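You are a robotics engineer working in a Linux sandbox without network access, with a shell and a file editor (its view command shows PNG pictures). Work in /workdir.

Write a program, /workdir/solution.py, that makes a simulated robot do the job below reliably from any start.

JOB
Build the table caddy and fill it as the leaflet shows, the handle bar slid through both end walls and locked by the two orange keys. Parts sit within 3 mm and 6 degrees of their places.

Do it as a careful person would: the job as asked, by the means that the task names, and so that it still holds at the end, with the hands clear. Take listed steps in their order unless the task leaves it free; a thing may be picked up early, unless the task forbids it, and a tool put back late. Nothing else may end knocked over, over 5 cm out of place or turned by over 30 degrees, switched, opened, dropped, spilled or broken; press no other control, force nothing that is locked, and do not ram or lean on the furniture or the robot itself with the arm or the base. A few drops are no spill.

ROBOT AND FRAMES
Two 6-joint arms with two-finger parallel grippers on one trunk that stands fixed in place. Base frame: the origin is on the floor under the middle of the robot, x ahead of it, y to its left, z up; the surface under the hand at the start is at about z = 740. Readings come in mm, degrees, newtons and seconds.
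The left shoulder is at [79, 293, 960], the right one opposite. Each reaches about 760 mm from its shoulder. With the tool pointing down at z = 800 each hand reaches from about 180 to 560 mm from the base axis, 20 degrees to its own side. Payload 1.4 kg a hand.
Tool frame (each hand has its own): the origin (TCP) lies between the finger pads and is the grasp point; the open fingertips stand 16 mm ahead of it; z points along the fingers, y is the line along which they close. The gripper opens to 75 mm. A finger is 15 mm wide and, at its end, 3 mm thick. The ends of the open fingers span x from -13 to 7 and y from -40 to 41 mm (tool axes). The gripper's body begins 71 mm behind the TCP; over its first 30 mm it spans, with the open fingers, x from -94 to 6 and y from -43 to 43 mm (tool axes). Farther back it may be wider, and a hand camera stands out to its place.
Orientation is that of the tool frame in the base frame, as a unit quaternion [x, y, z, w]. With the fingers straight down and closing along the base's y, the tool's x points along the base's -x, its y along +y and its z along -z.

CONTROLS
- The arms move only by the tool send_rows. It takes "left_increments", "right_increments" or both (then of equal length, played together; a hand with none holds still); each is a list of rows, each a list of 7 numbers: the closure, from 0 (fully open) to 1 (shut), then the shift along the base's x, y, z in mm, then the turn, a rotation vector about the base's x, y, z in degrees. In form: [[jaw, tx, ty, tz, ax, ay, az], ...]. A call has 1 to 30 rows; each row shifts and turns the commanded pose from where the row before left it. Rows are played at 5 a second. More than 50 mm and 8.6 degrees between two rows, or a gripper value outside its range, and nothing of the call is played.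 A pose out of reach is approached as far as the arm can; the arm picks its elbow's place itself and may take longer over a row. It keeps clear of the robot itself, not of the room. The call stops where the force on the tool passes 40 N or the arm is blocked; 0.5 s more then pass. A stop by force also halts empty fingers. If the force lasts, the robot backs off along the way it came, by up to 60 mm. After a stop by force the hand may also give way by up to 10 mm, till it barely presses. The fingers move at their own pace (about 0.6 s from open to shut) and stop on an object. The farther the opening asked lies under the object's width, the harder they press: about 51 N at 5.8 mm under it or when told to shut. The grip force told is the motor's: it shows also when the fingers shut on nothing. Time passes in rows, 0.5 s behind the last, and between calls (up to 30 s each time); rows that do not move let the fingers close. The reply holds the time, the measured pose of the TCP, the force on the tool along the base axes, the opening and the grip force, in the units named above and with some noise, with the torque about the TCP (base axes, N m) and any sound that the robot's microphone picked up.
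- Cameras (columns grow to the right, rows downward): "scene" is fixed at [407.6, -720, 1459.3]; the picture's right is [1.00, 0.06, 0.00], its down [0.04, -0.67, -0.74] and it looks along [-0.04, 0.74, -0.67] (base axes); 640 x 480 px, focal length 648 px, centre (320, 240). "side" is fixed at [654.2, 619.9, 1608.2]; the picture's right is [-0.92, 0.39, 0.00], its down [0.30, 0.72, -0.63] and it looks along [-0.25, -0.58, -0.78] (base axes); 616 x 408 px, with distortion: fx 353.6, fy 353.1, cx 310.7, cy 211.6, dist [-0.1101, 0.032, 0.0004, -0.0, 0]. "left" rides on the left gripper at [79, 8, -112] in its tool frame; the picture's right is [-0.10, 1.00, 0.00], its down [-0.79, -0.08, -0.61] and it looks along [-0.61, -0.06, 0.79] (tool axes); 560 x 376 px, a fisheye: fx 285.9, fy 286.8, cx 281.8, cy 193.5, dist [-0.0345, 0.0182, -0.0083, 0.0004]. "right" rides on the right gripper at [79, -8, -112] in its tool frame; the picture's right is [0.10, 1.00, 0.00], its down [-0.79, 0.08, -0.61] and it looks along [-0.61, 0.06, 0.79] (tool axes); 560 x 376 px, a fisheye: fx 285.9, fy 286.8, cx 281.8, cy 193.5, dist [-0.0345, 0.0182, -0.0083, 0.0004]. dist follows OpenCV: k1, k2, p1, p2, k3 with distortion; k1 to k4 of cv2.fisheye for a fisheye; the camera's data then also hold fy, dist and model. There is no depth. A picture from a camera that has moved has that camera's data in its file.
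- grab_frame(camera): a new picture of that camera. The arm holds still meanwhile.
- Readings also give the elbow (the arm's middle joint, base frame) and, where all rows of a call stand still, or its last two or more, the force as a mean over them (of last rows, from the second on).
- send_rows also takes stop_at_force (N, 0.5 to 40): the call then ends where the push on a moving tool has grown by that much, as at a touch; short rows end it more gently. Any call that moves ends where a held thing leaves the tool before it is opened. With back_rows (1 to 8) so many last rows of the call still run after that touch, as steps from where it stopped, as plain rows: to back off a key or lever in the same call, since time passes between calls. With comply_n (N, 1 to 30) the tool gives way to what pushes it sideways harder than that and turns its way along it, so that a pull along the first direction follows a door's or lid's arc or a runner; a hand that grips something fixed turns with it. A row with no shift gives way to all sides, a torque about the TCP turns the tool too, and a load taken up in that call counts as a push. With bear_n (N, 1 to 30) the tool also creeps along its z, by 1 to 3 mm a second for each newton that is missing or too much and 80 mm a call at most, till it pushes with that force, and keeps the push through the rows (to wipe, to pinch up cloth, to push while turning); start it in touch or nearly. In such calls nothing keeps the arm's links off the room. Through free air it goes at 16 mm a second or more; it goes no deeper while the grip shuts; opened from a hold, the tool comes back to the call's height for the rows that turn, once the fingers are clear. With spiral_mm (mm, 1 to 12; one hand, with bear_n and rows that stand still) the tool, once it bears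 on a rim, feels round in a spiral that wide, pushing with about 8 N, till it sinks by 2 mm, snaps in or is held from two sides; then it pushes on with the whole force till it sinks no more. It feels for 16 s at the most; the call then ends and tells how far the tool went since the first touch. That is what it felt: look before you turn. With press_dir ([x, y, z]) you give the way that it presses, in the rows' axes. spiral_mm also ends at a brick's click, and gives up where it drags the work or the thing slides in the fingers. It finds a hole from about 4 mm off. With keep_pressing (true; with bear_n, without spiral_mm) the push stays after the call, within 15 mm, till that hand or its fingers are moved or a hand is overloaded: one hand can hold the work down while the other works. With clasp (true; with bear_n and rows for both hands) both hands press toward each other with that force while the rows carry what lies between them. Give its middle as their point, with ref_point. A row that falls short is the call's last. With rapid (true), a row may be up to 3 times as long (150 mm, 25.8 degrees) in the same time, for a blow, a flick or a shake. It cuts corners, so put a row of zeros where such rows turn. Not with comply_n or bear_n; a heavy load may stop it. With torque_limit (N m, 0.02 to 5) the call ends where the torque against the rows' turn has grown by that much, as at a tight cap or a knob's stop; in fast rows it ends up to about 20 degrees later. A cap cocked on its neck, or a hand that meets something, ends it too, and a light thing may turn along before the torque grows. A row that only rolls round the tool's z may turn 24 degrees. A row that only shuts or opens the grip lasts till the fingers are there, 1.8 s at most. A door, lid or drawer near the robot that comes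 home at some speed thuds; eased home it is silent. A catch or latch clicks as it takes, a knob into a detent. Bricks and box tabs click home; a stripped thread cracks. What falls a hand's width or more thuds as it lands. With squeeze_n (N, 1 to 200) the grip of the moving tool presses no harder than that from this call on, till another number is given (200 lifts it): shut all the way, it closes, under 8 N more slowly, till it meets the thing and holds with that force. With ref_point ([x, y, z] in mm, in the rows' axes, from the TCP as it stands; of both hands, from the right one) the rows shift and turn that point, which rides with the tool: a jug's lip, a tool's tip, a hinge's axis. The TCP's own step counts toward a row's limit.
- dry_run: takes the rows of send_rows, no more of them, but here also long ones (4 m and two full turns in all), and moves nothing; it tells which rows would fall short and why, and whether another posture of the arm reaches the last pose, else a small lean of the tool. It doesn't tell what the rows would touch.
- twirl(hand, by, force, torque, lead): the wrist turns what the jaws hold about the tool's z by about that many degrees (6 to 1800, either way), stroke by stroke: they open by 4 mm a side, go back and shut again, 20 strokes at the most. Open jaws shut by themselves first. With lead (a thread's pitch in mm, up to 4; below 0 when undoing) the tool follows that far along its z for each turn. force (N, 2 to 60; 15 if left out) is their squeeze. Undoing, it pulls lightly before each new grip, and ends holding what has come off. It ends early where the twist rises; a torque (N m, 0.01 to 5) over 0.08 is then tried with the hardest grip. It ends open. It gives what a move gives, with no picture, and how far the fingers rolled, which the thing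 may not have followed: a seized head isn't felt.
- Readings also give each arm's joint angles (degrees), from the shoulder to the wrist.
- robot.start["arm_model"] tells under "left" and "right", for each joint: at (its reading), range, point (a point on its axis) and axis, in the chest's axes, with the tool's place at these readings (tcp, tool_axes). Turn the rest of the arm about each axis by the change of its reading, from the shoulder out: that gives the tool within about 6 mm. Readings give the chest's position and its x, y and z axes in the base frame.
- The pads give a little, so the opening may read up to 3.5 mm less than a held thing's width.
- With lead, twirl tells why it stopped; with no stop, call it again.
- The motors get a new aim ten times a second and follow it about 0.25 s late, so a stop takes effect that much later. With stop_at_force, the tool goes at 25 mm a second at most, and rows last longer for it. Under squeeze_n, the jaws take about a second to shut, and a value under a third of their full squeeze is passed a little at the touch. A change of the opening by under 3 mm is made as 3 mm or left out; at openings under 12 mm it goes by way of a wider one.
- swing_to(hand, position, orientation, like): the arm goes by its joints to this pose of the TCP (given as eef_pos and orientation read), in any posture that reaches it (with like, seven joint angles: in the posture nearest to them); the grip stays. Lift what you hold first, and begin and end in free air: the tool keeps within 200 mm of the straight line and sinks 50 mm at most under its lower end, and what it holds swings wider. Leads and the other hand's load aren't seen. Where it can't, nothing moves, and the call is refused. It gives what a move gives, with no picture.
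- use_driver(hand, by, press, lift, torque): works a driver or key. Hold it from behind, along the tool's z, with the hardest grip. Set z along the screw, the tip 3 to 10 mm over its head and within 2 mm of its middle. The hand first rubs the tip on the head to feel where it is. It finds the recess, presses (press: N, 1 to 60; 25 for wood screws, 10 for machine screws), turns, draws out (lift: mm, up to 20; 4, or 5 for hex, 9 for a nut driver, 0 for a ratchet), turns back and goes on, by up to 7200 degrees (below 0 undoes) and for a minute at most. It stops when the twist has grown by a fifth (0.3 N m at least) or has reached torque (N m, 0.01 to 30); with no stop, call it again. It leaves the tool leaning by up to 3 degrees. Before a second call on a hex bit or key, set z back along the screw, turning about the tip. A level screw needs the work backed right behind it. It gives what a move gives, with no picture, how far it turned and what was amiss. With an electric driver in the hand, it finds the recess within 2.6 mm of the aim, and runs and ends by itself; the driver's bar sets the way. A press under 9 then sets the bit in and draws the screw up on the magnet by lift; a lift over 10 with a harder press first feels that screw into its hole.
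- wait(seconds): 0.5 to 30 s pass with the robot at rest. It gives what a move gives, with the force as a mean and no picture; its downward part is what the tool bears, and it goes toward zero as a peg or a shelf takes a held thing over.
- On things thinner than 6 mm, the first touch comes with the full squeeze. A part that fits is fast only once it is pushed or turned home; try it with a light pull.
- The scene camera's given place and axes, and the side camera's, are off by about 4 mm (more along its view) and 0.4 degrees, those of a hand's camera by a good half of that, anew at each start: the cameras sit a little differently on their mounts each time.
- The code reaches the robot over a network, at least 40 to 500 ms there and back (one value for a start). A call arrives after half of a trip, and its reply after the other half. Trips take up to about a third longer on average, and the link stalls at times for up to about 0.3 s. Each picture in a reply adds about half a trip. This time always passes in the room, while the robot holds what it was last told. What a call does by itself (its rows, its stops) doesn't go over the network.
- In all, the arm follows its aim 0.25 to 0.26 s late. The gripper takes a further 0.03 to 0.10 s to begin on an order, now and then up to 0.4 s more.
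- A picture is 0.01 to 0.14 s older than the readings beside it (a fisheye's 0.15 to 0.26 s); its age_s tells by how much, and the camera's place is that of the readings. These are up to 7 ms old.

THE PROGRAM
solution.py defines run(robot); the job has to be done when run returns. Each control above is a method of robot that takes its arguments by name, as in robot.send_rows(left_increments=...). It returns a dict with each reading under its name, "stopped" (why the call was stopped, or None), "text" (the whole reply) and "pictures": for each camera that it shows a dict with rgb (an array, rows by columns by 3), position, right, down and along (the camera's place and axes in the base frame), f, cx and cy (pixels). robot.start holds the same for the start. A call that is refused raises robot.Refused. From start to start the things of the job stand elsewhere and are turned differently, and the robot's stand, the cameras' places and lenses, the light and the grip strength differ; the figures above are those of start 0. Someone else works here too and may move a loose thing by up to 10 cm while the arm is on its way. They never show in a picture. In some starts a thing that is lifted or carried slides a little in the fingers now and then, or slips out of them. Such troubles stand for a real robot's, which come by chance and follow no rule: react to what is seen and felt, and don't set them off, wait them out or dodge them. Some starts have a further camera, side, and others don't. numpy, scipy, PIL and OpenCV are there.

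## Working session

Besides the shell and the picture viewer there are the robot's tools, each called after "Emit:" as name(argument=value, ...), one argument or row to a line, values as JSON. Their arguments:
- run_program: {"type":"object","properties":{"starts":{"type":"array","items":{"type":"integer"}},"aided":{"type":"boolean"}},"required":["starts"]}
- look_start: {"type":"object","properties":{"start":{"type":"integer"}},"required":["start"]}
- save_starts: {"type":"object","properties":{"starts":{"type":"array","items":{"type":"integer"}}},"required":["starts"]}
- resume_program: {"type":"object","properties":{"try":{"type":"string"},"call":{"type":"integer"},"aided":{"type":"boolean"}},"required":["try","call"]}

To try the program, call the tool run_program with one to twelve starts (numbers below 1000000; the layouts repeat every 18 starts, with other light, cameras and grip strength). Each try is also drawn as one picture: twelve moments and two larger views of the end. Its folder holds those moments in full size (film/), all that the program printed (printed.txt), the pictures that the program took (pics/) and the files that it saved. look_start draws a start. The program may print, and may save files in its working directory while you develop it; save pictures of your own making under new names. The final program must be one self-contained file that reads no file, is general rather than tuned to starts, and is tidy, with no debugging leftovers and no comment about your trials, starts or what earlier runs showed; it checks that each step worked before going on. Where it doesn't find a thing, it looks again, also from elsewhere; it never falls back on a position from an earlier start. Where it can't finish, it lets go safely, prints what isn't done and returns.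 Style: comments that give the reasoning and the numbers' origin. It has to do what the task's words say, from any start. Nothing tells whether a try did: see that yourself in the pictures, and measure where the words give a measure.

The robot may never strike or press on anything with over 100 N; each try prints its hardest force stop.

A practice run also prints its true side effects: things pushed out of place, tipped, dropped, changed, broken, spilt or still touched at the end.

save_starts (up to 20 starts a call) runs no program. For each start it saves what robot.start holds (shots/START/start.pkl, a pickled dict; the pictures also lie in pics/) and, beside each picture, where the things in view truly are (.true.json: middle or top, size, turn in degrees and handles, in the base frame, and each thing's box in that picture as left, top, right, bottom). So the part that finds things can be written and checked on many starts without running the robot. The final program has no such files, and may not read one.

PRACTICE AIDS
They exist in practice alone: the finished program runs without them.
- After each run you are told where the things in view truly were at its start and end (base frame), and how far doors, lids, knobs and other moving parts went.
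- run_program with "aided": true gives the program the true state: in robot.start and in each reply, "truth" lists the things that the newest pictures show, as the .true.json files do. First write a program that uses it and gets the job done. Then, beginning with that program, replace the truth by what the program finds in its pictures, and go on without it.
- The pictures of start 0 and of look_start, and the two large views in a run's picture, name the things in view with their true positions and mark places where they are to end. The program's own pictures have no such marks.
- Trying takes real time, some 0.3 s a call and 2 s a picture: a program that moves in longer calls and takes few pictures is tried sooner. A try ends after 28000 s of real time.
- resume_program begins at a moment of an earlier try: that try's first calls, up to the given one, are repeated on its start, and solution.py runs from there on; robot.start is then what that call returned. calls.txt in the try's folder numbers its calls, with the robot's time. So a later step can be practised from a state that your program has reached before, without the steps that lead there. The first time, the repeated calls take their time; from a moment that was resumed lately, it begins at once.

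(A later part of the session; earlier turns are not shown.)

```bash
cd /workdir; cat dev/s60_plan.py dev/s81_salvage.py
```

```text
from s50_hand import *
from scipy.sparse.csgraph import dijkstra

# ---------------------------------------------------------------- planning

PAD = np.array([0, 0, 10.0])   # the pads' middle in tool axes
IN_RACK = np.array([0.2, 0.2, 0.05, 0.5, 0.05, 0.1])   # the doubt about a sheet that stands untouched in its slot
# The robot's own beam and mast, with the room that it keeps from them.
STAND = [(Lump([(x, y, z) for x in xs for y in ys for z in zs]), np.eye(4))
         for xs, ys, zs in (((-100, 165), (-420, 420), (0, 910)), ((-45, 45), (-45, 45), (0, 1700)))]
# The leaflet stands behind the work and leans back by 36 degrees.
BACKDROP = Lump([(x, y, z) for x, z in ((0, 0), (200, 275), (200, 0)) for y in (-700, 900)])

# The table goes on to the right of this kit, with other people's things on it.
NEIGHBOURS = Lump([(x, y, z) for x in (200, 900) for y in (-900, -290) for z in (0, 130)])

# Until the table has been searched, anything as tall as an end wall in its rack may stand anywhere on it.
UNSEEN = Lump([(x, y, z) for x in (200, 800) for y in (-900, 900) for z in (TABLE, TABLE + 145)])


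def room_around(centres, radii, bodies, floor=TABLE, far=60.0):
    """The least gap (at most `far`) between the balls of each pose and the bodies or the table."""
    points, radius = centres.reshape(-1, 3), np.broadcast_to(radii, centres.shape[:2]).ravel()
    gaps = np.minimum(points[:, 2] - floor - radius, far)
    low, high = points - (radius + far)[:, None], points + (radius + far)[:, None]
    for shape, place in bodies:
        frame = place @ shape.axes
        corners = put(frame, shape.corners)
        near = np.flatnonzero(low[:, 2] < corners[:, 2].max())
        near = near[np.all((low[near, :2] < corners.max(0)[:2]) & (high[near, :2] > corners.min(0)[:2]), 1)]
        gaps[near] = np.minimum(gaps[near], shape.distance(put(inv(frame), points[near])) - radius[near])
    return gaps.reshape(centres.shape[:2]).min(1)


def room_at(places, balls, bodies):
    """The least gap between the bodies and a set of balls that is put at each of these poses."""
    return room_around(put_all(np.reshape(places, (-1, 4, 4)), balls[:, :3]), balls[:, 3], bodies, -np.inf)


def between(centres, radii, others, their_radii):
    """The least gap between two sets of balls, pose by pose."""
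    squares = np.sum(centres ** 2, -1)[..., None] + np.sum(others ** 2, -1)[..., None, :] - 2 * centres @ np.swapaxes(others, -1, -2)
    return (np.sqrt(np.maximum(squares, 0)) - radii[:, None] - their_radii).min((-2, -1))


def arm_room(hand, q, balls, bodies, partner=None):
    """The least gap between an arm and the bodies, itself and its partner's balls."""
    if np.ndim(q) > 1 and len(q) > 400:   # in portions, to spare memory
        return np.concatenate([arm_room(hand, q[i:i + 400], balls, bodies, partner) for i in range(0, len(q), 400)])
    centres, radii = hand.balls(q, balls)
    gaps = np.minimum(room_around(centres[:, :-1], radii[:-1], bodies + STAND), room_self(centres, radii))
    if partner is not None:   # the robot keeps its arms apart by itself, which would spoil a planned move
        gaps = np.minimum(gaps, between(centres, radii, *partner) - 15)
    return gaps


def room_self(centres, radii):
    big = np.flatnonzero(radii[:-11] > 7)
    return 50 + 5 * between(centres[:, big], radii[big], centres[:, -8:], radii[-8:])   # its own links need no room to spare


def strain(hand, q):
    """Grows as joints near their limits, steeply over the last degrees, so that a plan keeps a reserve; infinite at them.

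    An elbow that is bent by less than some 25 degrees costs extra: its friction then scatters a move by 5 mm."""
    margin = np.maximum(hand.chain.margin(q), 0)
    cost = np.sum(np.exp(-margin / [8, 8, 14, 6, 12, 8]) + np.maximum(4.5 - margin, 0), -1) + (22 / np.maximum(q[..., 2], 6)) ** 3
    return np.where(margin.min(-1) > 1, cost, np.inf)


def shortest(lengths, passable):
    """The nodes after node 0 on the shortest way to node 1. Legs are tested in batches, the most promising first."""
    lengths, tested = lengths.copy(), np.eye(len(lengths), dtype=bool)
    for turn_count in range(40):
        far, before = dijkstra(np.where(np.isfinite(lengths), lengths, 0), indices=[0, 1], return_predecessors=True)
        if not np.isfinite(far[0, 1]):
            break
        way = [1]
        while way[0]:
            way.insert(0, before[0, way[0]])
        if tested[way[:-1], way[1:]].all():
            return way[1:]
        through = np.where(tested, np.inf, far[0][:, None] + lengths + far[1])
        legs = np.argsort(through, None)[:min(1 + 10 * turn_count, 40)]
        i, j = np.unravel_index(legs[np.isfinite(through.flat[legs])], through.shape)
        tested[i, j] = tested[j, i] = True
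        lengths[i, j] = lengths[j, i] = np.where(passable(i, j), lengths[i, j], np.inf)
    return None


def plan_way(hand, start, goal, balls, bodies, partner, rng, upright=None):
    """Corners of a free way in joint space. upright: a direction (tool axes) that has to keep pointing up."""
    def room(q):
        gaps = arm_room(hand, q, balls, bodies, partner)
        return gaps if upright is None else np.where(hand.arm.place(q)[0][:, 2, :3] @ upright > 0.85, gaps, -99)

    ends = np.array([start, goal])
    end_tools, end_room = hand.arm.place(ends)[0], room(ends)

    def free_of_all(q, wanted):
        # near the two ends the way can be no freer than they are
        away = np.linalg.norm(hand.arm.place(q)[0][:, None, :3, 3] - end_tools[:, :3, 3], axis=2)
        return room(q) > np.minimum(wanted, (end_room - 1 + 0.2 * away).min(1))

    for wanted, count in ((22, 0), (22, 120), (12, 250), (8, 400)):
        shares, reach = np.clip(rng.uniform(-0.6, 1.6, count), 0, 1), rng.uniform(0.15, 1, (count, 1))
        lifted = hand.arm.place(start + shares[:, None] * (goal - start))[0]
        inward = unit((hand.chain.root - lifted[:, :3, 3]) * (1, 1, 0))
        lifted[:, :3, 3] += reach * (rng.uniform(40, 190, (count, 1)) * Z + rng.uniform(-20, 130, (count, 1)) * inward + rng.normal(0, 30, (count, 3)))
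        swung = start + shares[:, None] * (goal - start) + reach * rng.normal([0, -18, 8, 0, 0, 0], [14, 12, 12, 12, 10, 10], (count, 6))
        nodes = np.vstack([hand.arm.solve(lifted), swung])
        nodes = nodes[hand.chain.margin(nodes).min(1) > 3]
        nodes = np.vstack([ends, nodes[free_of_all(nodes, wanted + 4)]]) if len(nodes) else ends
        places = hand.arm.place(nodes)[0][:, :3, 3]
        lengths = np.linalg.norm(places[:, None] - places, axis=2) + 3 * np.linalg.norm(nodes[:, None] - nodes, axis=2)
        crowded = np.r_[0, 0, 60 - np.minimum(room(nodes[2:]), 60)] if len(nodes) > 2 else np.zeros(2)

        def passable(first, second):
            # tested more closely toward its ends, where a way may be tight
            legs = [nodes[i] + (nodes[j] - nodes[i]) * np.sin(np.linspace(0, np.pi / 2, int(lengths[i, j] / 17) + 5))[:, None] ** 2
                    for i, j in zip(first, second)]
            return np.logical_and.reduceat(free_of_all(np.vstack(legs), wanted), np.cumsum([0] + [len(leg) for leg in legs[:-1]]))

        way = shortest(lengths + 40 + crowded + crowded[:, None], passable)
        if way:
            return list(nodes[way])
    return None


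class Web:
    """A place across which a part that lies flat can be pinched."""

    def __init__(self, width, opening, spots):
        """spots: poses of the fingertips' lowest point, z away from what the part lies on and y across the web."""
        self.width, self.opening, leans = width, opening, np.arange(-40, 41, 10)
        tools = [level(0, 0, 5.25 * abs(np.sin(np.radians(lean))), roll) @ pose(r=DOWN @ rot(Y, lean)) @ pose((0, 0, -15.5))
                 for roll in (0, 180) for lean in leans]
        self.grips = np.array([spot @ tool for spot in spots for tool in tools])
        self.costs = np.tile((leans / 20) ** 2, 2 * len(spots))


class Part(Frame):
    """A thing to be moved, with the ways to hold it."""

    def __init__(self, belief, name, shape, width, spots, standoff, lift, entry, leans=range(-72, 73, 8), force=200):
        """width: where it is held; spots: (x, y, z, cost) for the pads; standoff: how far back the fingers are clear of it;
        lift: how far up it is clear of its rack; entry: how far from its seat it is clear of the caddy; force: the squeeze."""
        super().__init__(belief, name, shape)
        self.width, self.standoff, self.lift, self.entry, self.force = width, standoff, lift, entry, force
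        self.round, self.skin = isinstance(shape, Bottle), skin(shape)
        self.opening = width + (24 if self.round else 16)
        self.turns = np.array([level(0, 0, 0, yaw) for yaw in range(0, 360, 15 if self.round else 180)])
        self.grips = np.array([pose(spot[:3], rot(Y, lean) @ DOWN) @ pose(-PAD) for spot in spots for lean in leans])
        self.grip_costs = np.array([spot[3] + (lean / 55) ** 2 for spot in spots for lean in leans])
        clear = room_at(self.grips, BODY_BALLS, [(shape, np.eye(4))]) > 2
        self.grips, self.grip_costs = self.grips[clear], self.grip_costs[clear]
        # A sheet out of reach is taken with the hand leaning out of its plane: (degrees, cost). Its slot has play for about 7 degrees.
        self.slants = [] if width > 6 else [(4, 2), (7, 3.5), (10, 9)]
        self.webs = []
        self.home = self.taken_from = self.last_seen = None

    def stand_in(self, rack, local):
        self.home = rack, local
        self.attach(rack, local, IN_RACK)

    def racked(self):
        return self.home is not None and self.parent is self.home[0]

    def with_web(self, width, opening, spots, yaw=90):
        """A sheet that lies flat is pinched across a narrow web at one of these spots of its outline, the fingertips 3.5 mm below its face."""
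        spots = [self.shape.axes @ pose(r=rot(Y, face)) @ level(side * x, y, -0.5, yaw)
                 for face in (0, 180) for x, y in spots for side in ((1, -1) if x else (1,))]
        self.webs.append(Web(width, opening, spots))
        return self

    def lying(self, place):
        """The pose nearest to this one in which the part lies flat on the table."""
        middle = put(self.shape.axes, self.shape.box.mean(0))
        normal = np.cross(place[:3, 2], unit(np.cross(Z, place[:3, 2]))) if self.round else (place @ self.shape.axes)[:3, 2]
        r = Rotation.align_vectors([np.copysign(1, normal[2]) * Z], [normal])[0].as_matrix() @ place[:3, :3]
        return pose(np.r_[put(place, middle)[:2], TABLE + (21 if self.round else 3)] - r @ middle, r)

    def upright(self):
        return self.pose()[2, 2] > 0.95

    def lose(self):
        self.last_seen, self.parent, self.anchor = self.pose(), None, None

    def way_out(self, grips):
        """The direction in which the part leaves its seat, in its own axes: the bar toward the end that is held, all else upward."""
        return np.sign(grips[..., :1, 3]) * X if self.name == "handle bar" else np.zeros(grips.shape[:-2] + (3,)) + Z

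    def balls(self, grip, width):
        """The hand with this part in it."""
        return np.vstack([hand_balls(width), np.c_[put(inv(grip), self.skin[:, :3]), self.skin[:, 3]]])


def tilted(degrees):
    return pose(PAD, rot(X, degrees)) @ pose(-PAD)


def stations(tools, rise, release):
    """For tool poses at the part: those poses, the ones with the fingers drawn back, and the lifted ones."""
    lifted = tools.copy()
    lifted[..., :3, 3] += rise
    return np.stack([tools, tools @ pose((0, 0, -release)), lifted], -3)


def station_costs(hand, part, tools, rise, bodies, opening, partner=None):
    """What it costs to hold the part with the tool at each of these poses, to come or go, and to lift it."""
    shape, q = tools.shape[:-2], hand.arm.solve(stations(tools, rise, part.standoff).reshape(-1, 3, 4, 4))
    costs = strain(hand, q).max(1)
    fit = np.flatnonzero(np.isfinite(costs))
    if len(fit) and bodies is not None:
        middle = np.concatenate([q[fit], (q[fit, :1] + q[fit, 1:]) / 2], 1)
        gaps = arm_room(hand, middle.reshape(-1, 6), hand_balls(opening), bodies, partner).reshape(len(fit), -1).min(1)
        costs[fit] += np.where(gaps > -1, 2 * np.exp(-np.maximum(gaps, 0) / 5) + 3 * np.maximum(2.5 - gaps, 0), np.inf)
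    return costs.reshape(shape)


def pick_costs(hand, part, place, bodies):
    """For each of the part's grips: the least cost of taking it from `place`, and the tool's pose on the part for that."""
    costs, tools = np.full(len(part.grips), np.inf), part.grips.copy()
    for tilt, extra in [(0, 0)] + [(sign * tilt, extra) for tilt, extra in part.slants for sign in (1, -1)]:
        todo = np.flatnonzero(costs > extra)
        if len(todo) == 0 or np.min(costs) < extra - 2:
            break
        options = part.turns @ (part.grips[todo] @ tilted(tilt))[:, None]
        tried = station_costs(hand, part, place @ options, part.lift * Z, bodies, part.opening + abs(tilt) / 2) + extra
        better = tried.min(1) < costs[todo]
        costs[todo[better]], tools[todo[better]] = tried.min(1)[better], options[np.arange(len(todo)), tried.argmin(1)][better]
    return costs + part.grip_costs, tools


def seat_costs(hand, part, seat, grips, bodies):
    """The cost of putting the part in (at one or many poses) with each grip, for each way round that it fits."""
    seats = seat[..., None, None, :, :] @ part.turns
    rise = (part.entry + 12) * (seats[..., :3, :3] @ part.way_out(grips)[:, None, :, None])[..., 0]
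    return station_costs(hand, part, seats @ grips[:, None], rise, bodies, part.width + 8)
from s80_hold import *

# ---------------------------------------------------------------- parts that have fallen

AWAY = pose((0, 0, -55))   # a hand this much farther back than its standoff is clear of the other one


class Salvager(Handler):
    def grip_costs(self, hand, part, seat):
        return self.seat_costs(hand, part, seat.pose(), part.grips).min(1) + part.grip_costs

    def pinches(self, part, place):
        """The ways to pinch a part that lies at this place, as (cost, hand, web, grip), best first."""
        options, bodies = [], self.obstacles([part], place[0, 3] + 80)
        for hand in self.hands:
            for web in part.webs:
                costs = station_costs(hand, part, place @ web.grips, 30 * Z, bodies, web.opening) + web.costs
                costs += self.rng.random(len(costs))   # so that a second try isn't just the same
                options += [(cost, hand, web, grip) for cost, grip in zip(costs, web.grips) if np.isfinite(cost)]
        return sorted(options, key=lambda option: option[0])

    def passing_pinch(self, part, place, seat):
        """The best of these from which the other hand can take the part over and seat it, if there is one. The first web is meant for that."""
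        taking = {hand: self.grip_costs(self.partner(hand), part, seat).min() / 2 for hand in self.hands}
        options = [(cost + taking[hand], hand, web, grip) for cost, hand, web, grip in self.pinches(part, place) if web is part.webs[0]]
        for cost, hand, web, grip in sorted(options, key=lambda option: option[0])[:8]:
            if np.isfinite(cost) and len(self.plan_hand_over(hand, part, grip, web.width, seat)) > 2:
                return cost, hand, web, grip
        return None

    def pick_up(self, part, seat):
        """Pinch a part that lies flat, and lift it."""
        for attempt in range(4):
            option = self.passing_pinch(part, part.pose(), seat) or next(iter(self.pinches(part, part.pose())), None)
            if option is None:
                raise Trouble(f"no way to pick up the {part.name} as it lies")
            _, hand, web, grip = option
            if self.reach_for(hand, part, grip, web.opening, attempt == 0):
                break
        else:
            raise Trouble(f"the {part.name} doesn't stay in one place")
        if part.round:
            hand.arrive(part.pose() @ grip, 1.5)
        else:
            self.straddle(hand, part, grip)
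        part.taken_from = part.pose()
        hand.shut(part.force)
        self.note("   shut", hand.opening)
        if not hand.holds(web.width):
            raise Trouble(f"missed the {part.name}")
        hand.load, hand.span, hand.pinching = part, web.width, True
        part.attach(hand.tool, inv(hand.pose()) @ part.pose(), EXACT)
        self.get_clear(hand, 30)
        self.sight_load(hand)

    def sight_load(self, hand):
        """A pinched part may sag. Its face is toward the hand's own camera."""
        part, pads = hand.load, hand.pose() @ pose(PAD)
        part.loosen(free(1.5, 2), pads)
        support = self.look(hand).get(part, 1)
        self.refit(self.view, part, support, [free(2, 8), free(3, 25)], pads)

    def plan_hand_over(self, giver, part, pinch, span, seat, count=12000):
        """Angles for the giver and a grip for its partner, by which that can take over the part and seat it; best first."""
        taker, rng = self.partner(giver), self.rng
        costs, bodies = self.grip_costs(taker, part, seat), self.obstacles([part])
        which = rng.choice(np.argsort(costs)[:np.clip(np.isfinite(costs).sum(), 1, 16)], count)
        grips = part.turns[rng.integers(len(part.turns), size=count)] @ part.grips[which]
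        tools = nudges(np.c_[rng.uniform((280, -120, 920), (450, 120, 1060), (count, 3)), np.zeros((count, 3))])
        tools[:, :3, :3] = Rotation.random(count, rng).as_matrix()
        tools = tools[giver.chain.margin(giver.solve(tools)).min(1) > 8]
        if part.round:   # a bottle isn't to be turned on its head
            tools = tools[(tools @ inv(pinch))[:, 2, 2] > 0]
        which, grips = which[:len(tools)], grips[:len(tools)]
        taking, back = tools @ inv(pinch) @ grips, pose((0, 0, -part.standoff))
        giving, taking = giver.solve([tools, tools @ back]), taker.solve([taking, taking @ back, taking @ back @ AWAY])
        costs = costs[which] + strain(giver, giving).max(0) + strain(taker, taking).max(0)
        options, held, empty = [], part.balls(pinch, span), hand_balls(part.opening)
        for i in np.argsort(costs)[:min(150, np.isfinite(costs).sum())]:
            (first, radii), (second, their_radii) = giver.balls(giving[0, i], hand_balls(span)), taker.balls(taking[:, i], empty)
            fingers, rest = between(first, radii, second, their_radii).min(), between(first[:, radii > 15], radii[radii > 15], second, their_radii).min()
            clear = between(*giver.balls(giving[0, i], held), second[-1], their_radii)[0]
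            room = min(arm_room(giver, giving[:, i], held, bodies).min(), arm_room(taker, taking[:, i], empty, bodies).min())
            if fingers > 5 and rest > 22 and clear > 32 and room > 20:
                options.append((costs[i] + 10 / fingers + 30 / rest + 30 / room, giving[0, i], grips[i]))
        return [option[1:] for option in sorted(options, key=lambda option: option[0])]

    def hand_over(self, giver, q, grip):
        """Pass the load to the other hand, which takes it as it would from its rack."""
        part, taker = giver.load, self.partner(giver)
        self.note("hand over", giver.side, q, grip[:3, 3], grip[:3, 2])
        self.go(giver, q)
        self.sight_load(giver)
        taker.open(part.opening + 8)
        if not self.travel(taker, taker.solve(part.pose() @ grip @ pose((0, 0, -part.standoff)) @ AWAY)):
            raise Trouble(f"the {taker.side} hand can't get to the {part.name}")
        self.look(taker)
        self.close_on(taker, part, grip)
        giver.load = None
        giver.open(giver.span + 4.5)
        giver.glide(giver.pose() @ pose((0, 0, -part.standoff)), 4, pressed=True)
        part.loosen(2 * IN_HAND, taker.pose() @ pose(PAD))
        self.go(giver, REST)

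    def table_spots(self):
        """Points on the table within this kit's own stretch of it."""
        spots, middle = AREA[::4, ::4].reshape(-1, 2), (self.left_rack.pose()[:2, 3] + self.right_rack.pose()[:2, 3]) / 2
        return spots[(spots[:, 0] > self.front + 40) & (spots[:, 0] < middle[0] + 50) & (np.abs(spots[:, 1] - middle[1]) < 330)]

    def better_place(self, hand, seat):
        """A free place to lay the load, turned so that it can be taken from there in a way that gets it to its seat."""
        part, spots = hand.load, self.table_spots()
        lying = part.lying(part.pose())
        lying[:2, 3] = 0
        places = np.array([level(*spot, 0, self.rng.uniform(0, 360)) for spot in self.rng.choice(spots, 3000)]) @ lying
        bodies = self.obstacles([part])
        room = np.minimum(room_at(places, part.skin, bodies), put_all(places, part.skin[:, :3])[..., 0].min(1) - self.front - 10)
        places = places[room > 18]
        costs = station_costs(hand, part, places @ inv(part.local()), 30 * Z, bodies, hand.span + 8) + self.rng.uniform(0, 3, len(places))
        options = []
        for place in places[np.argsort(costs)[:min(60, np.isfinite(costs).sum())]]:
            cost = self.choose(part, place, seat.pose())[0]
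            if not np.isfinite(cost):
                cost, *_ = self.passing_pinch(part, place, seat) or [np.inf]
            options += [(cost, place)] * int(np.isfinite(cost))
            if len(options) > 5:
                break
        if not options:
            raise Trouble(f"no good place to lay the {part.name}")
        return min(options, key=lambda option: option[0])[1]

    def lay_down(self, hand, place):
        part, spot = hand.load, Seat(None, place)
        up = place[2, :3]
        self.note("lay down", part.name, place[:3, 3])
        self.go(hand, hand.solve(spot.tool(part, 30 * up)))
        hand.glide(spot.tool(part, -2.5 * up), 3, pressed=True)
        hand.relax()
        self.release(hand, None, part.lying(part.pose()), EXACT)
        part.loosen(np.array([2, 2, 0.7, 0.3, 0.3, 2]), pose(place[:3, 3]))
        self.look(hand)

    def bring(self, part, seat):
        """As fetch, but by way of other grips if the part lies or is held so that it can't go straight to its seat."""
        for _ in range(6):
            hand = self.holder(part)
            if self.can_seat(part, seat):
                return self.fetch(part, seat)
            if hand is None:
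                self.pick_up(part, seat)
                continue
            options = self.plan_hand_over(hand, part, inv(part.local()), hand.span, seat, 30000)
            if options:
                self.hand_over(hand, *options[0])
            else:
                self.lay_down(hand, self.better_place(hand, seat))
        raise Trouble(f"can't get a good grip on the {part.name}")
```

```bash
cd /workdir; cat dev/s70_shop.py dev/s75_scout.py
```

```text
from s60_plan import *
import copy

# ---------------------------------------------------------------- the robot at its table

REST = np.array([10.0, -22, 88, 97, 0, 0])   # drawn back and up, out of the other arm's way
CROSS_SPOTS = [(side * x, 0, z, x / 60 + (z - 34) / 15) for x, z in ((15, 34), (22, 34), (34, 34), (24, 39), (31, 39)) for side in (1, -1)]
# The higher spots on the bar are for when it lies on the table.
BAR_SPOTS = [(side * x, 0, z, (x - 78) / 15 + 1.5 * (z - 0.5)) for x, z in ((78, 0.5), (83, 0.5), (80, 3.5)) for side in (1, -1)]


def notched(part, height):
    """The web between a sheet's end and its outer notch is 10.8 mm wide; opened to 15 mm, a finger is in the notch's middle."""
    return part.with_web(10.8, 15, [(65.5, height)])


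def tabbed(belief, name, shape):
    return notched(Part(belief, name, shape, 6, [(0, 0, 21, 0), (-12, 0, 26, 0.3), (12, 0, 26, 0.3)], 42, 22, 13), 38)


def end_wall(belief):
    spots = [(0, 0, 113, 0)] + [(side * x, 0, z, cost) for x, z, cost in ((17, 103, 0.2), (32, 82, 0.6), (48, 58, 1.2)) for side in (1, -1)]
    part = Part(belief, "end wall", END_WALL, 6, spots, 48, 28, 80)
    part.opening = 30   # its top may lean by 9 mm in the rack
    part.slants = [(tilt, 2 + tilt / 4) for tilt in (7, 10, 13, 16)]
    return notched(part, 10)


def bottle(belief, name, profiles, paint):
    """Bottles are held by their caps, which stay above the walls; one that lies on its side may be taken by its body first."""
    (radius, low), (_, high) = profiles[1][:2]
    part = Part(belief, name, Bottle(profiles, paint), 2 * radius, [(0, 0, (low + high) / 2 + 1.7, 0)], 40, 15, 48, range(-45, 46, 9), 20)
    part.webs = [Web(42, 62, [spin @ pose((-8, 0, 28), rot(Y, 90)) for spin in part.turns])]
    return part


def orange_key(belief):
    """A fallen key is pinched across its stem; if that is hemmed in, it is first moved by its head or from end to end."""
    part = Part(belief, "key", KEY, 6, [(0, 0, 20, 0)], 28, 26, 27)
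    return part.with_web(7, 17, [(0, -11)]).with_web(20, 30, [(0, 19)]).with_web(47, 57, [(0, 6.5)], 0)


def placed(things):
    return [(thing.shape, thing.pose()) for thing in things]


class Workshop:
    def __init__(self, robot):
        self.robot, self.belief = robot, Belief()
        belief, self.rng = self.belief, self.belief.rng
        self.hands = [Hand(robot, belief, side) for side in ("left", "right")]
        self.cameras = {hand.side: hand.camera for hand in self.hands}
        self.cameras["scene"] = Frame(belief).attach(None, View(robot.start["pictures"]["scene"]).told, np.array([4, 4, 7, 0.4, 0.4, 0.4]))
        self.left_rack, self.right_rack = Frame(belief, "left rack", LEFT_RACK), Frame(belief, "right rack", RIGHT_RACK)
        self.key_block, self.cradle = Frame(belief, "key block", KEY_BLOCK), Frame(belief, "cradle", CRADLE)
        # The base is pinched between its edge and an outer slot, in which one fingertip then stands 3.5 mm deep or more.
        self.base = Part(belief, "base", BASE, 75 - PITCH - 3.15, [(x - 2, 68.7, 2, 0) for x in (-28, 28)], 25, 0, 0, (8, 0, -10, -20, -30))
        self.base.opening = 22
        self.walls = [tabbed(belief, "side wall", SIDE_WALL), tabbed(belief, "tabbed divider", DIVIDER), tabbed(belief, "side wall", SIDE_WALL)]
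        self.cross = notched(Part(belief, "cross divider", CROSS, 6, CROSS_SPOTS, 32, 24, 48), 10)
        self.ends = [end_wall(belief), end_wall(belief)]
        self.bottles = [bottle(belief, "salt shaker", SHAKER, WHITE), bottle(belief, "pepper shaker", SHAKER, BLACK),
                        bottle(belief, "sauce bottle", SQUEEZER, RED), bottle(belief, "mustard bottle", SQUEEZER, YELLOW)]
        self.bar = Part(belief, "handle bar", BAR, 16, BAR_SPOTS, 30, 25, 148).with_web(16, 28, [(0, 0), (40, 0), (75, 0)], 0)
        self.keys = [orange_key(belief), orange_key(belief)]
        for sheet, y in zip(self.walls, (-45, 0, 45)):
            sheet.stand_in(self.left_rack, level(0, y, 0))
        for sheet, y in zip([self.cross] + self.ends, (-45, 0, 45)):
            sheet.stand_in(self.right_rack, level(0, y, -12))
        for part, y in zip(self.keys, (-22, 22)):
            part.stand_in(self.key_block, level(0, y, 0))
        self.things = [self.left_rack, self.right_rack, self.key_block, self.cradle, self.base, *self.walls, self.cross,
                       *self.ends, *self.bottles, self.bar, *self.keys]

    def partner(self, hand):
        return self.hands[hand is self.hands[0]]

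    def bodies(self, but=()):
        return placed(thing for thing in self.things if thing.known() and thing not in but)

    def obstacles(self, but=(), reach=0.0):
        """The leaflet stands just behind the racks, except where a thing to be reached shows that it doesn't."""
        if not self.right_rack.known():
            return [(UNSEEN, np.eye(4)), (BACKDROP, pose((560, 0, TABLE)))]
        x, y = self.right_rack.pose()[:2, 3]
        return self.bodies(but) + [(BACKDROP, pose((max(x + 82, reach + 35), 0, TABLE))), (NEIGHBOURS, pose((0, y, TABLE)))]

    def robot_bodies(self):
        links = [(Balls(centres[0], radii), np.eye(4)) for centres, radii in (hand.balls(hand.q, BODY_BALLS[-3:]) for hand in self.hands)]
        return links + [body for hand in self.hands for body in hand_bodies(hand.pose(), hand.opening)]

    def occluders(self, but):
        return self.bodies(but) + self.robot_bodies()

    def picture(self, name):
        readings = self.robot.wait(seconds=0.5)   # the joints creep for a moment, and the picture is older than the readings
        first = next((hand.lens for hand in self.hands if hand.side == name), None)
        view = View(self.robot.grab_frame(camera=name)["pictures"][name], first)
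        view.readings, view.camera = readings, self.cameras[name]
        self.recall(view)
        return view

    def recall(self, view):
        """Set the arms' model to the moment of this picture."""
        for hand in self.hands:
            hand.read(view.readings)
        view.pose = view.camera.pose()

    def refine(self, view, things=None):
        """Fit all known things in a picture. Gives each visible thing's support."""
        self.recall(view)
        return self.belief.fit(view, view.camera, [thing for thing in things or self.things if thing.known()], self.occluders)

    def sight_fingertips(self, hand, view):
        for tip, side in zip(hand.tips, (1, -1)):
            tip.attach(hand.tool, pose((0, side * hand.opening / 2, 0)), np.array([0.1, 0.15, 0.1, 0, 0, 0]))
        return self.belief.settle(view, hand.camera, hand.tips, lambda things: [])

    # ------------------------------------------------ planned moves

    def balls_of(self, hand):
        return hand_balls(hand.opening) if hand.load is None else hand.load.balls(inv(hand.load.local()), hand.span)

    def swept(self, hand, q=None):
        centres, radii = hand.balls(hand.q if q is None else q, self.balls_of(hand))
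        return centres.reshape(-1, 3), np.tile(radii, len(centres))

    def travel(self, hand, goal):
        """Travel to these angles if there is a free way as the other arm stands. True if there was."""
        other, load = self.partner(hand), hand.load
        if np.abs(other.q - REST).max() > 3 and between(*self.swept(hand, goal), *self.swept(other)) < 25:
            return False
        reach = hand.arm.place(np.array([hand.q, goal]))[0][:, 0, 3].max()
        upright = load.local()[:3, 2] if load is not None and load.round and load.upright() else None
        way = plan_way(hand, hand.q, goal, self.balls_of(hand), self.obstacles([load], reach), self.swept(other), self.rng, upright)
        if way:
            hand.travel(way)
        return bool(way)

    def go(self, hand, goal):
        """Travel to these angles. The other arm draws back if it has to, and if this one hems it in, this one draws back first."""
        other = self.partner(hand)
        if hand.chain.margin(goal).min() < 0.5:
            raise Trouble(f"the {hand.side} hand can't reach")
        if self.travel(hand, goal):
            return
        if not self.travel(other, REST) and self.travel(hand, REST):
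            self.travel(other, REST)
        if not self.travel(hand, goal):
            raise Trouble(f"no free way for the {hand.side} hand")

    def viewpoints(self, hand, target, bodies, keep_off, count=5000):
        """Random arm poses that are free and have the target in the clear part of the picture, above the fingertips."""
        rng = self.rng
        off, side = np.radians(rng.uniform(6, 45, count)), np.radians(rng.uniform(-30, 30, count))
        spot = hand.camera.local()[:3, 3] + rng.uniform(180, 340, (count, 1)) * np.c_[
            -np.sin(off) * np.cos(side), np.sin(side), np.cos(off) * np.cos(side)]
        azimuth = np.degrees(np.arctan2(*(target - hand.chain.root)[1::-1]))
        tools = hand.chain.place(rng.uniform([azimuth - 30, 0, 90, 10, -65, -105], [azimuth + 30, 0, 90, 115, 65, 105], (count, 6)))[0]
        tools[:, :3, 3] = target - np.einsum("nij,nj->ni", tools[:, :3, :3], spot)
        q = hand.arm.solve(tools)
        q = q[hand.chain.margin(q).min(1) > 6]
        big = keep_off[1] > 20
        q = q[arm_room(hand, q, BODY_BALLS[-4:-2], [], (keep_off[0][big], keep_off[1][big])) > 12]   # a quick first sieve
        return q[arm_room(hand, q, hand_balls(hand.opening), bodies, keep_off) > 18]

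    def insight(self, hand, tool, first, second, rest, spot):
        """What a picture from this tool pose would tell about the first bodies against the second, as an inverse covariance at `spot`."""
        view = copy.copy(hand.lens)
        view.pose = tool @ hand.camera.local()
        edges = view.edges(first + second + rest + hand_bodies(tool, hand.opening), len(first + second))
        rows = np.sum(view.slopes(edges["point"]) * edges["normal"][:, :, None], 1) @ twists(pose(spot))
        own = edges["body"] < len(first)
        return np.linalg.inv(sum(np.linalg.inv(part.T @ part + 0.02 * np.eye(6)) for part in (rows[own], rows[~own])))

    def vantage(self, hand, target, doubt, keep_off):
        """Bring a hand's camera to the view of the target that leaves the least doubt(tool pose), clear of the balls `keep_off`."""
        other = self.partner(hand)
        bodies, balls = self.obstacles([other.load]), hand_balls(hand.opening)
        options = self.viewpoints(hand, target, bodies, keep_off)
        eyes = (hand.arm.place(options)[0] @ hand.camera.local())[:, :3, 3] - target
        options = options[np.argsort(np.linalg.norm(eyes, axis=1) + 0.5 * eyes[:, 2] + self.rng.uniform(0, 90, len(eyes)))[:28]]
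        if arm_room(hand, hand.q, balls, bodies, keep_off)[0] > 7 and np.linalg.norm(hand.pose()[:3, 3] - target) < 300:
            options = np.vstack([options, hand.q])
        costs = [doubt(hand.arm.place(q)[0]) * (1 if np.array_equal(q, hand.q) else 1.2 + np.abs(q - hand.q).max() / 600) for q in options]
        for q in options[np.argsort(costs)[:6]]:
            if np.array_equal(q, hand.q):
                return
            way = plan_way(hand, hand.q, q, balls, bodies, self.swept(other), self.rng)
            if way:
                return hand.travel(way)
        if not self.travel(hand, REST):
            raise Trouble(f"the {hand.side} hand can't get out of the way")

    def watch(self, worker, tools, spot, out, targets):
        """Bring the other hand's camera to where it best shows the worker's load (with the tool at tools[0]) against the targets.

        It keeps clear of the worker at all these tool poses. What counts is the fit at `spot`, across the direction `out`."""
        hand, load = self.partner(worker), worker.load
        held, seen, rest = [(load.shape, tools[0] @ load.local())], placed(targets), self.bodies([load, *targets])
        # The worker's own camera counts for less: it can't see a sheet slide, and of a glossy bottle little but the cap.
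        known = self.insight(worker, tools[0], held, seen, rest, spot) * (0.02 if load.round else 0.3) + 0.1 * np.eye(6)
        known[:3, :3] += 4 * load.round * np.outer(tools[0][:3, 1], tools[0][:3, 1])   # the pads centre a cap
        weights = np.r_[1 - 0.6 * out ** 2, np.zeros(3) if load.round else 0.3 + 0.2 * out ** 2]
        rest = rest + hand_bodies(tools[0], worker.opening)

        def doubt(tool):
            return np.sqrt(weights @ np.diag(np.linalg.inv(known + self.insight(hand, tool, held, seen, rest, spot))))

        self.vantage(hand, spot, doubt, self.swept(worker, np.vstack([worker.solve(tools), worker.q])))
from s70_shop import *

# ---------------------------------------------------------------- finding things

# Angles from which the hands' cameras overlook the table between them, the fingers well above all that stands on it.
LOOKOUTS = {"left": [(15, 0, 75, 85, 0, 10), (-30, 5, 72, 83, 0, -20), (-5, -10, 90, 100, 0, 0)],
            "right": [(35, 5, 72, 83, 0, 20), (0, 0, 75, 85, 0, 0), (15, -10, 90, 100, 0, 10)]}


class Scout(Workshop):
    front = AREA[0, 0, 0]   # x of the table's near edge

    def family(self, thing):
        return [thing] + [other for other in self.things if other.parent is thing]

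    def searchable(self, name):
        view = self.picture(name)
        view.prepare_search(self.robot_bodies())
        return view

    def overlook(self, hands, jitter):
        """Pictures from the lookouts, each moved at random by up to `jitter` degrees, and from the scene camera."""
        views = []
        for hand in hands:
            for q in LOOKOUTS[hand.side]:
                q = q + jitter * self.rng.uniform(-1, 1, 6) * (1, 0.3, 0.3, 0.6, 1, 2)
                self.go(hand, np.clip(q, *(hand.chain.limits + (3, -3)).T))
                views.append(self.searchable(hand.side))
                self.sight_fingertips(hand, views[-1])
                self.refine(views[-1])
        return views + [self.searchable("scene")]

    def bears_out(self, thing, views):
        """Fit a thing with all that stands in it. Gives the share of its edges found."""
        found = shown = 0
        for view in views:
            for member, share in self.refine(view, self.family(thing)).items():
                found, shown = found + share * view.shown[member], shown + view.shown[member]
            if found < SEEN * shown:
                break
        return found / (shown + 100)   # a few edges prove little

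    def try_guesses(self, thing, views, guesses, best=0.4):
        """Check the first few guesses in all pictures and keep the best, if a share above `best` of its edges is found.

        A guess is a pose, with the view that shows it level there, or with None if it may lie anyhow."""
        belief = self.belief
        before = kept = belief.x.copy(), belief.cov.copy(), thing.anchor
        tried = []
        for view, place in guesses:
            fresh = not any(np.linalg.norm(gap(place, other)) < 15 for other in tried)
            if fresh and len(tried) < 8 and (best < 0.62 or view is None):
                tried.append(place)
                belief.x, belief.cov = before[0].copy(), before[1].copy()
                if view is None:
                    thing.attach(None, place, free(3, 3))
                else:
                    self.recall(view)
                    thing.spot(place, flat(5, 4), view.camera, place[2, 3])
                share = self.bears_out(thing, sorted(views, key=lambda other: (other is not view, np.linalg.norm(gap(other.pose, place)[0]))))
                self.note("   guess", thing.name, place[:3, 3], round(yaw_of(place)), round(share, 2))
                if share > best:
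                    best, kept = share, (belief.x.copy(), belief.cov.copy(), thing.anchor)
        belief.x, belief.cov, thing.anchor = kept
        self.recall(views[-1])
        return kept is not before

    def find_plate(self, thing, height, views, allowed):
        """Search for something flat that lies at this height."""
        sheets = [part for part in self.family(thing)[1:] if not part.round]
        bodies = [(thing.shape, pose((0, 0, height)))] + [(part.shape, pose((0, 0, height)) @ part.local()) for part in sheets]
        for view in views:
            self.recall(view)
        return self.try_guesses(thing, views, [(view, shifted(place, height * Z)) for _, view, place in stencil_guesses(views, bodies, allowed)])

    def turn_base(self, views):
        """The bare base is square but for its slots: turn it by a quarter if they then fall on dark streaks with wood on both sides."""
        lines = np.array([[(x, y + across, 0) for across in (-11, -2, 0, 2, 11)] for x in (-33, -28, -23, 23, 28, 33) for y in (-PITCH, 0, PITCH)])
        streaks = np.zeros(2)
        for view in views:
            self.recall(view)
            at = view.pixels([put(self.base.pose() @ level(0, 0, 0, yaw), lines) for yaw in (0, 90)])
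            light, wood = view.lookup(view.bright[None], 0, at), view.lookup(view.match, WOOD, at) * view.inside(at)
            streaks += np.sum(soft(light[..., 1:-1].min(2) / light[..., ::4].min(2), 0.9, 0.6) * wood[..., ::4].min(2), 1)
        self.note("   slots", streaks)
        if streaks[1] > 2 * streaks[0] + 2:
            self.base.attach(None, self.base.pose() @ level(0, 0, 0, 90), flat(3, 1))
            for view in views:
                self.refine(view, [self.base])

    def find_bottle(self, part, views, allowed):
        for view in views:
            self.recall(view)
        others = self.bodies([part])
        middles = np.c_[AREA[allowed], np.full(allowed.sum(), TABLE + 12)]
        allowed = allowed.copy()
        allowed[allowed] = room_around(middles[:, None], np.zeros(1), others) > 11.9
        guesses = bottle_guesses(views, part.shape, allowed, others, 3)
        self.note("   guess", part.name, [(round(score, 2), place[:2, 3]) for score, place in guesses])
        score, place = guesses[0]
        if score < 0.3:
            return False
        part.attach(None, place, flat(3, 0))
        for view in views:
            self.refine(view, [part])
        return True

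    def survey(self):
        """Find everything; what isn't found is looked for again from other places."""
        views = []
        for jitter in (0, 10, 15, 15):
            views = views[-7:] + self.overlook(self.hands, jitter)
            for thing, height in ((self.right_rack, 18), (self.left_rack, 18), (self.key_block, 24), (self.base, 12), (self.bar, 18)):
                if not thing.known():
                    self.find_plate(thing, TABLE + height, views, AREA[..., 0] > self.front)
            if self.base.known():
                self.turn_base(views)
            if self.bar.known():
                self.cradle.attach(None, self.bar.pose(), EXACT)
            if self.right_rack.known() and self.left_rack.known():
                for view in views:
                    self.recall(view)
                self.front = table_front(views, min(put(place @ shape.axes, shape.corners)[:, 0].min() for shape, place in self.bodies()) + 10)[0]
                for part in self.bottles:
                    if not part.known():
                        self.find_bottle(part, views, (AREA[..., 0] > self.front + 15) & (AREA[..., 0] < self.right_rack.pose()[0, 3] + 200))
            missing = [thing.name for thing in self.things if not thing.known()]
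            if not missing:
                return
        raise Trouble("can't find the " + ", ".join(missing))

    def relocate(self, thing, views):
        """Search round a loose thing's last place: someone may have moved it by up to 10 cm."""
        last = thing.pose()
        allowed = (np.linalg.norm(AREA - last[:2, 3], axis=2) < 135) & (AREA[..., 0] > self.front)
        if thing in self.bottles:
            return self.find_bottle(thing, views, allowed)
        found = self.find_plate(thing, last[2, 3], views, allowed)
        # of the ways round that look much the same, the one nearest to the last holds
        turned = yaw_of(thing.pose()) - yaw_of(last)
        back = wrap(turned, 90 if self.family(thing) == [self.base] else 180) - turned
        if abs(back) > 1:
            thing.attach(None, thing.pose() @ level(0, 0, 0, back), flat(2, 1))
            self.refine(views[0], self.family(thing))
        return found

    def find_fallen(self, part, views):
        """Search for a part that may lie anyhow near where it was last seen. It may also have stayed there, or dropped back."""
        for view in views:
            self.recall(view)
        known, middle = self.bodies([part]), put(part.shape.axes, part.shape.box.mean(0))
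        looks = (lambda places: bottle_scores(views, part.shape, places, known)) if part.round else plate_scorer(views, part.shape, known)

        def score(places):
            middles = put_all(places, [middle])
            return looks(places) * (middles[:, 0, 0] > self.front) * (room_around(middles, np.zeros(1), known, far=20) > 16 * part.round - 4)

        guesses = fallen_guesses(part.shape, score, [place for place in (part.last_seen, part.taken_from) if place is not None], self.rng)
        if not self.try_guesses(part, views, [(None, place) for place in guesses], 0.1 if part.shape.paint == WHITE else 0.35):
            return False
        place = part.pose()
        if part.home and part.upright() and np.linalg.norm(put(place, middle) - put(part.home[0].pose() @ part.home[1], middle)) < 8:
            part.stand_in(*part.home)
        elif not part.round:
            self.settle_sheet(part)
        elif place[2, 2] > 0.98:
            part.attach(None, pose(put(place, 60 * Z) - 60 * Z), np.array([2, 2, 1, 0, 0, 0]))
        else:
            across = unit(np.cross(Z, place[:3, 2]))
            part.attach(None, pose(place[:3, 3], np.c_[np.cross(across, place[:3, 2]), across, place[:3, 2]]), free(1.5, 1.5))
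        return True

    def settle_sheet(self, part):
        """The tilt of a narrow part is hard to see from afar. If it may lie flat on the table, it is taken to."""
        place, shape = part.pose(), part.shape
        if part is self.bar and place[2, 2] < 0:   # it is the same on both faces, and its grips are reckoned from above
            place = place @ pose(r=rot(X, 180))
            part.attach(None, place, free(1, 1))
        lying = part.lying(place)
        if np.abs(put(lying @ shape.axes, shape.corners) - put(place @ shape.axes, shape.corners)).max() < 4.5:
            part.attach(None, lying, EXACT).loosen(np.array([1.5, 1.5, 0.7, 0.3, 0.3, 1.5]), pose(lying[:3, 3]))

    def recover(self, thing):
        """Look for a part that was dropped or isn't where it should be, from all lookouts and again from others."""
        moved = thing.known() and thing in (self.base, self.bar, *self.bottles) and thing.upright()
        if thing.known():
            thing.last_seen = thing.pose()
        for jitter in (0, 10, 15):
            views = self.overlook([hand for hand in self.hands if hand.load is None], jitter)
            self.keep(views)   # dev
            if (moved and self.relocate(thing, views)) or (thing is not self.base and self.find_fallen(thing, views)):
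                return
        raise Trouble(f"can't find the {thing.name}")

    def look(self, hand):
        """Refine all that this hand's camera sees, and follow up what should show but doesn't. Gives each visible thing's support."""
        self.view = view = self.picture(hand.side)
        support = self.refine(view)
        for thing in [self.base] + self.bottles:
            if thing.parent is None and support.get(thing, 1) < SEEN and view.shown[thing] > 30 and thing.upright():
                view.prepare_search(self.robot_bodies())
                if self.relocate(thing, [view, self.searchable("scene")]):
                    support[thing] = 1.0
        if support.get(self.base, 0) > SEEN and self.family(self.base) == [self.base]:
            self.turn_base([view])
        return support
```

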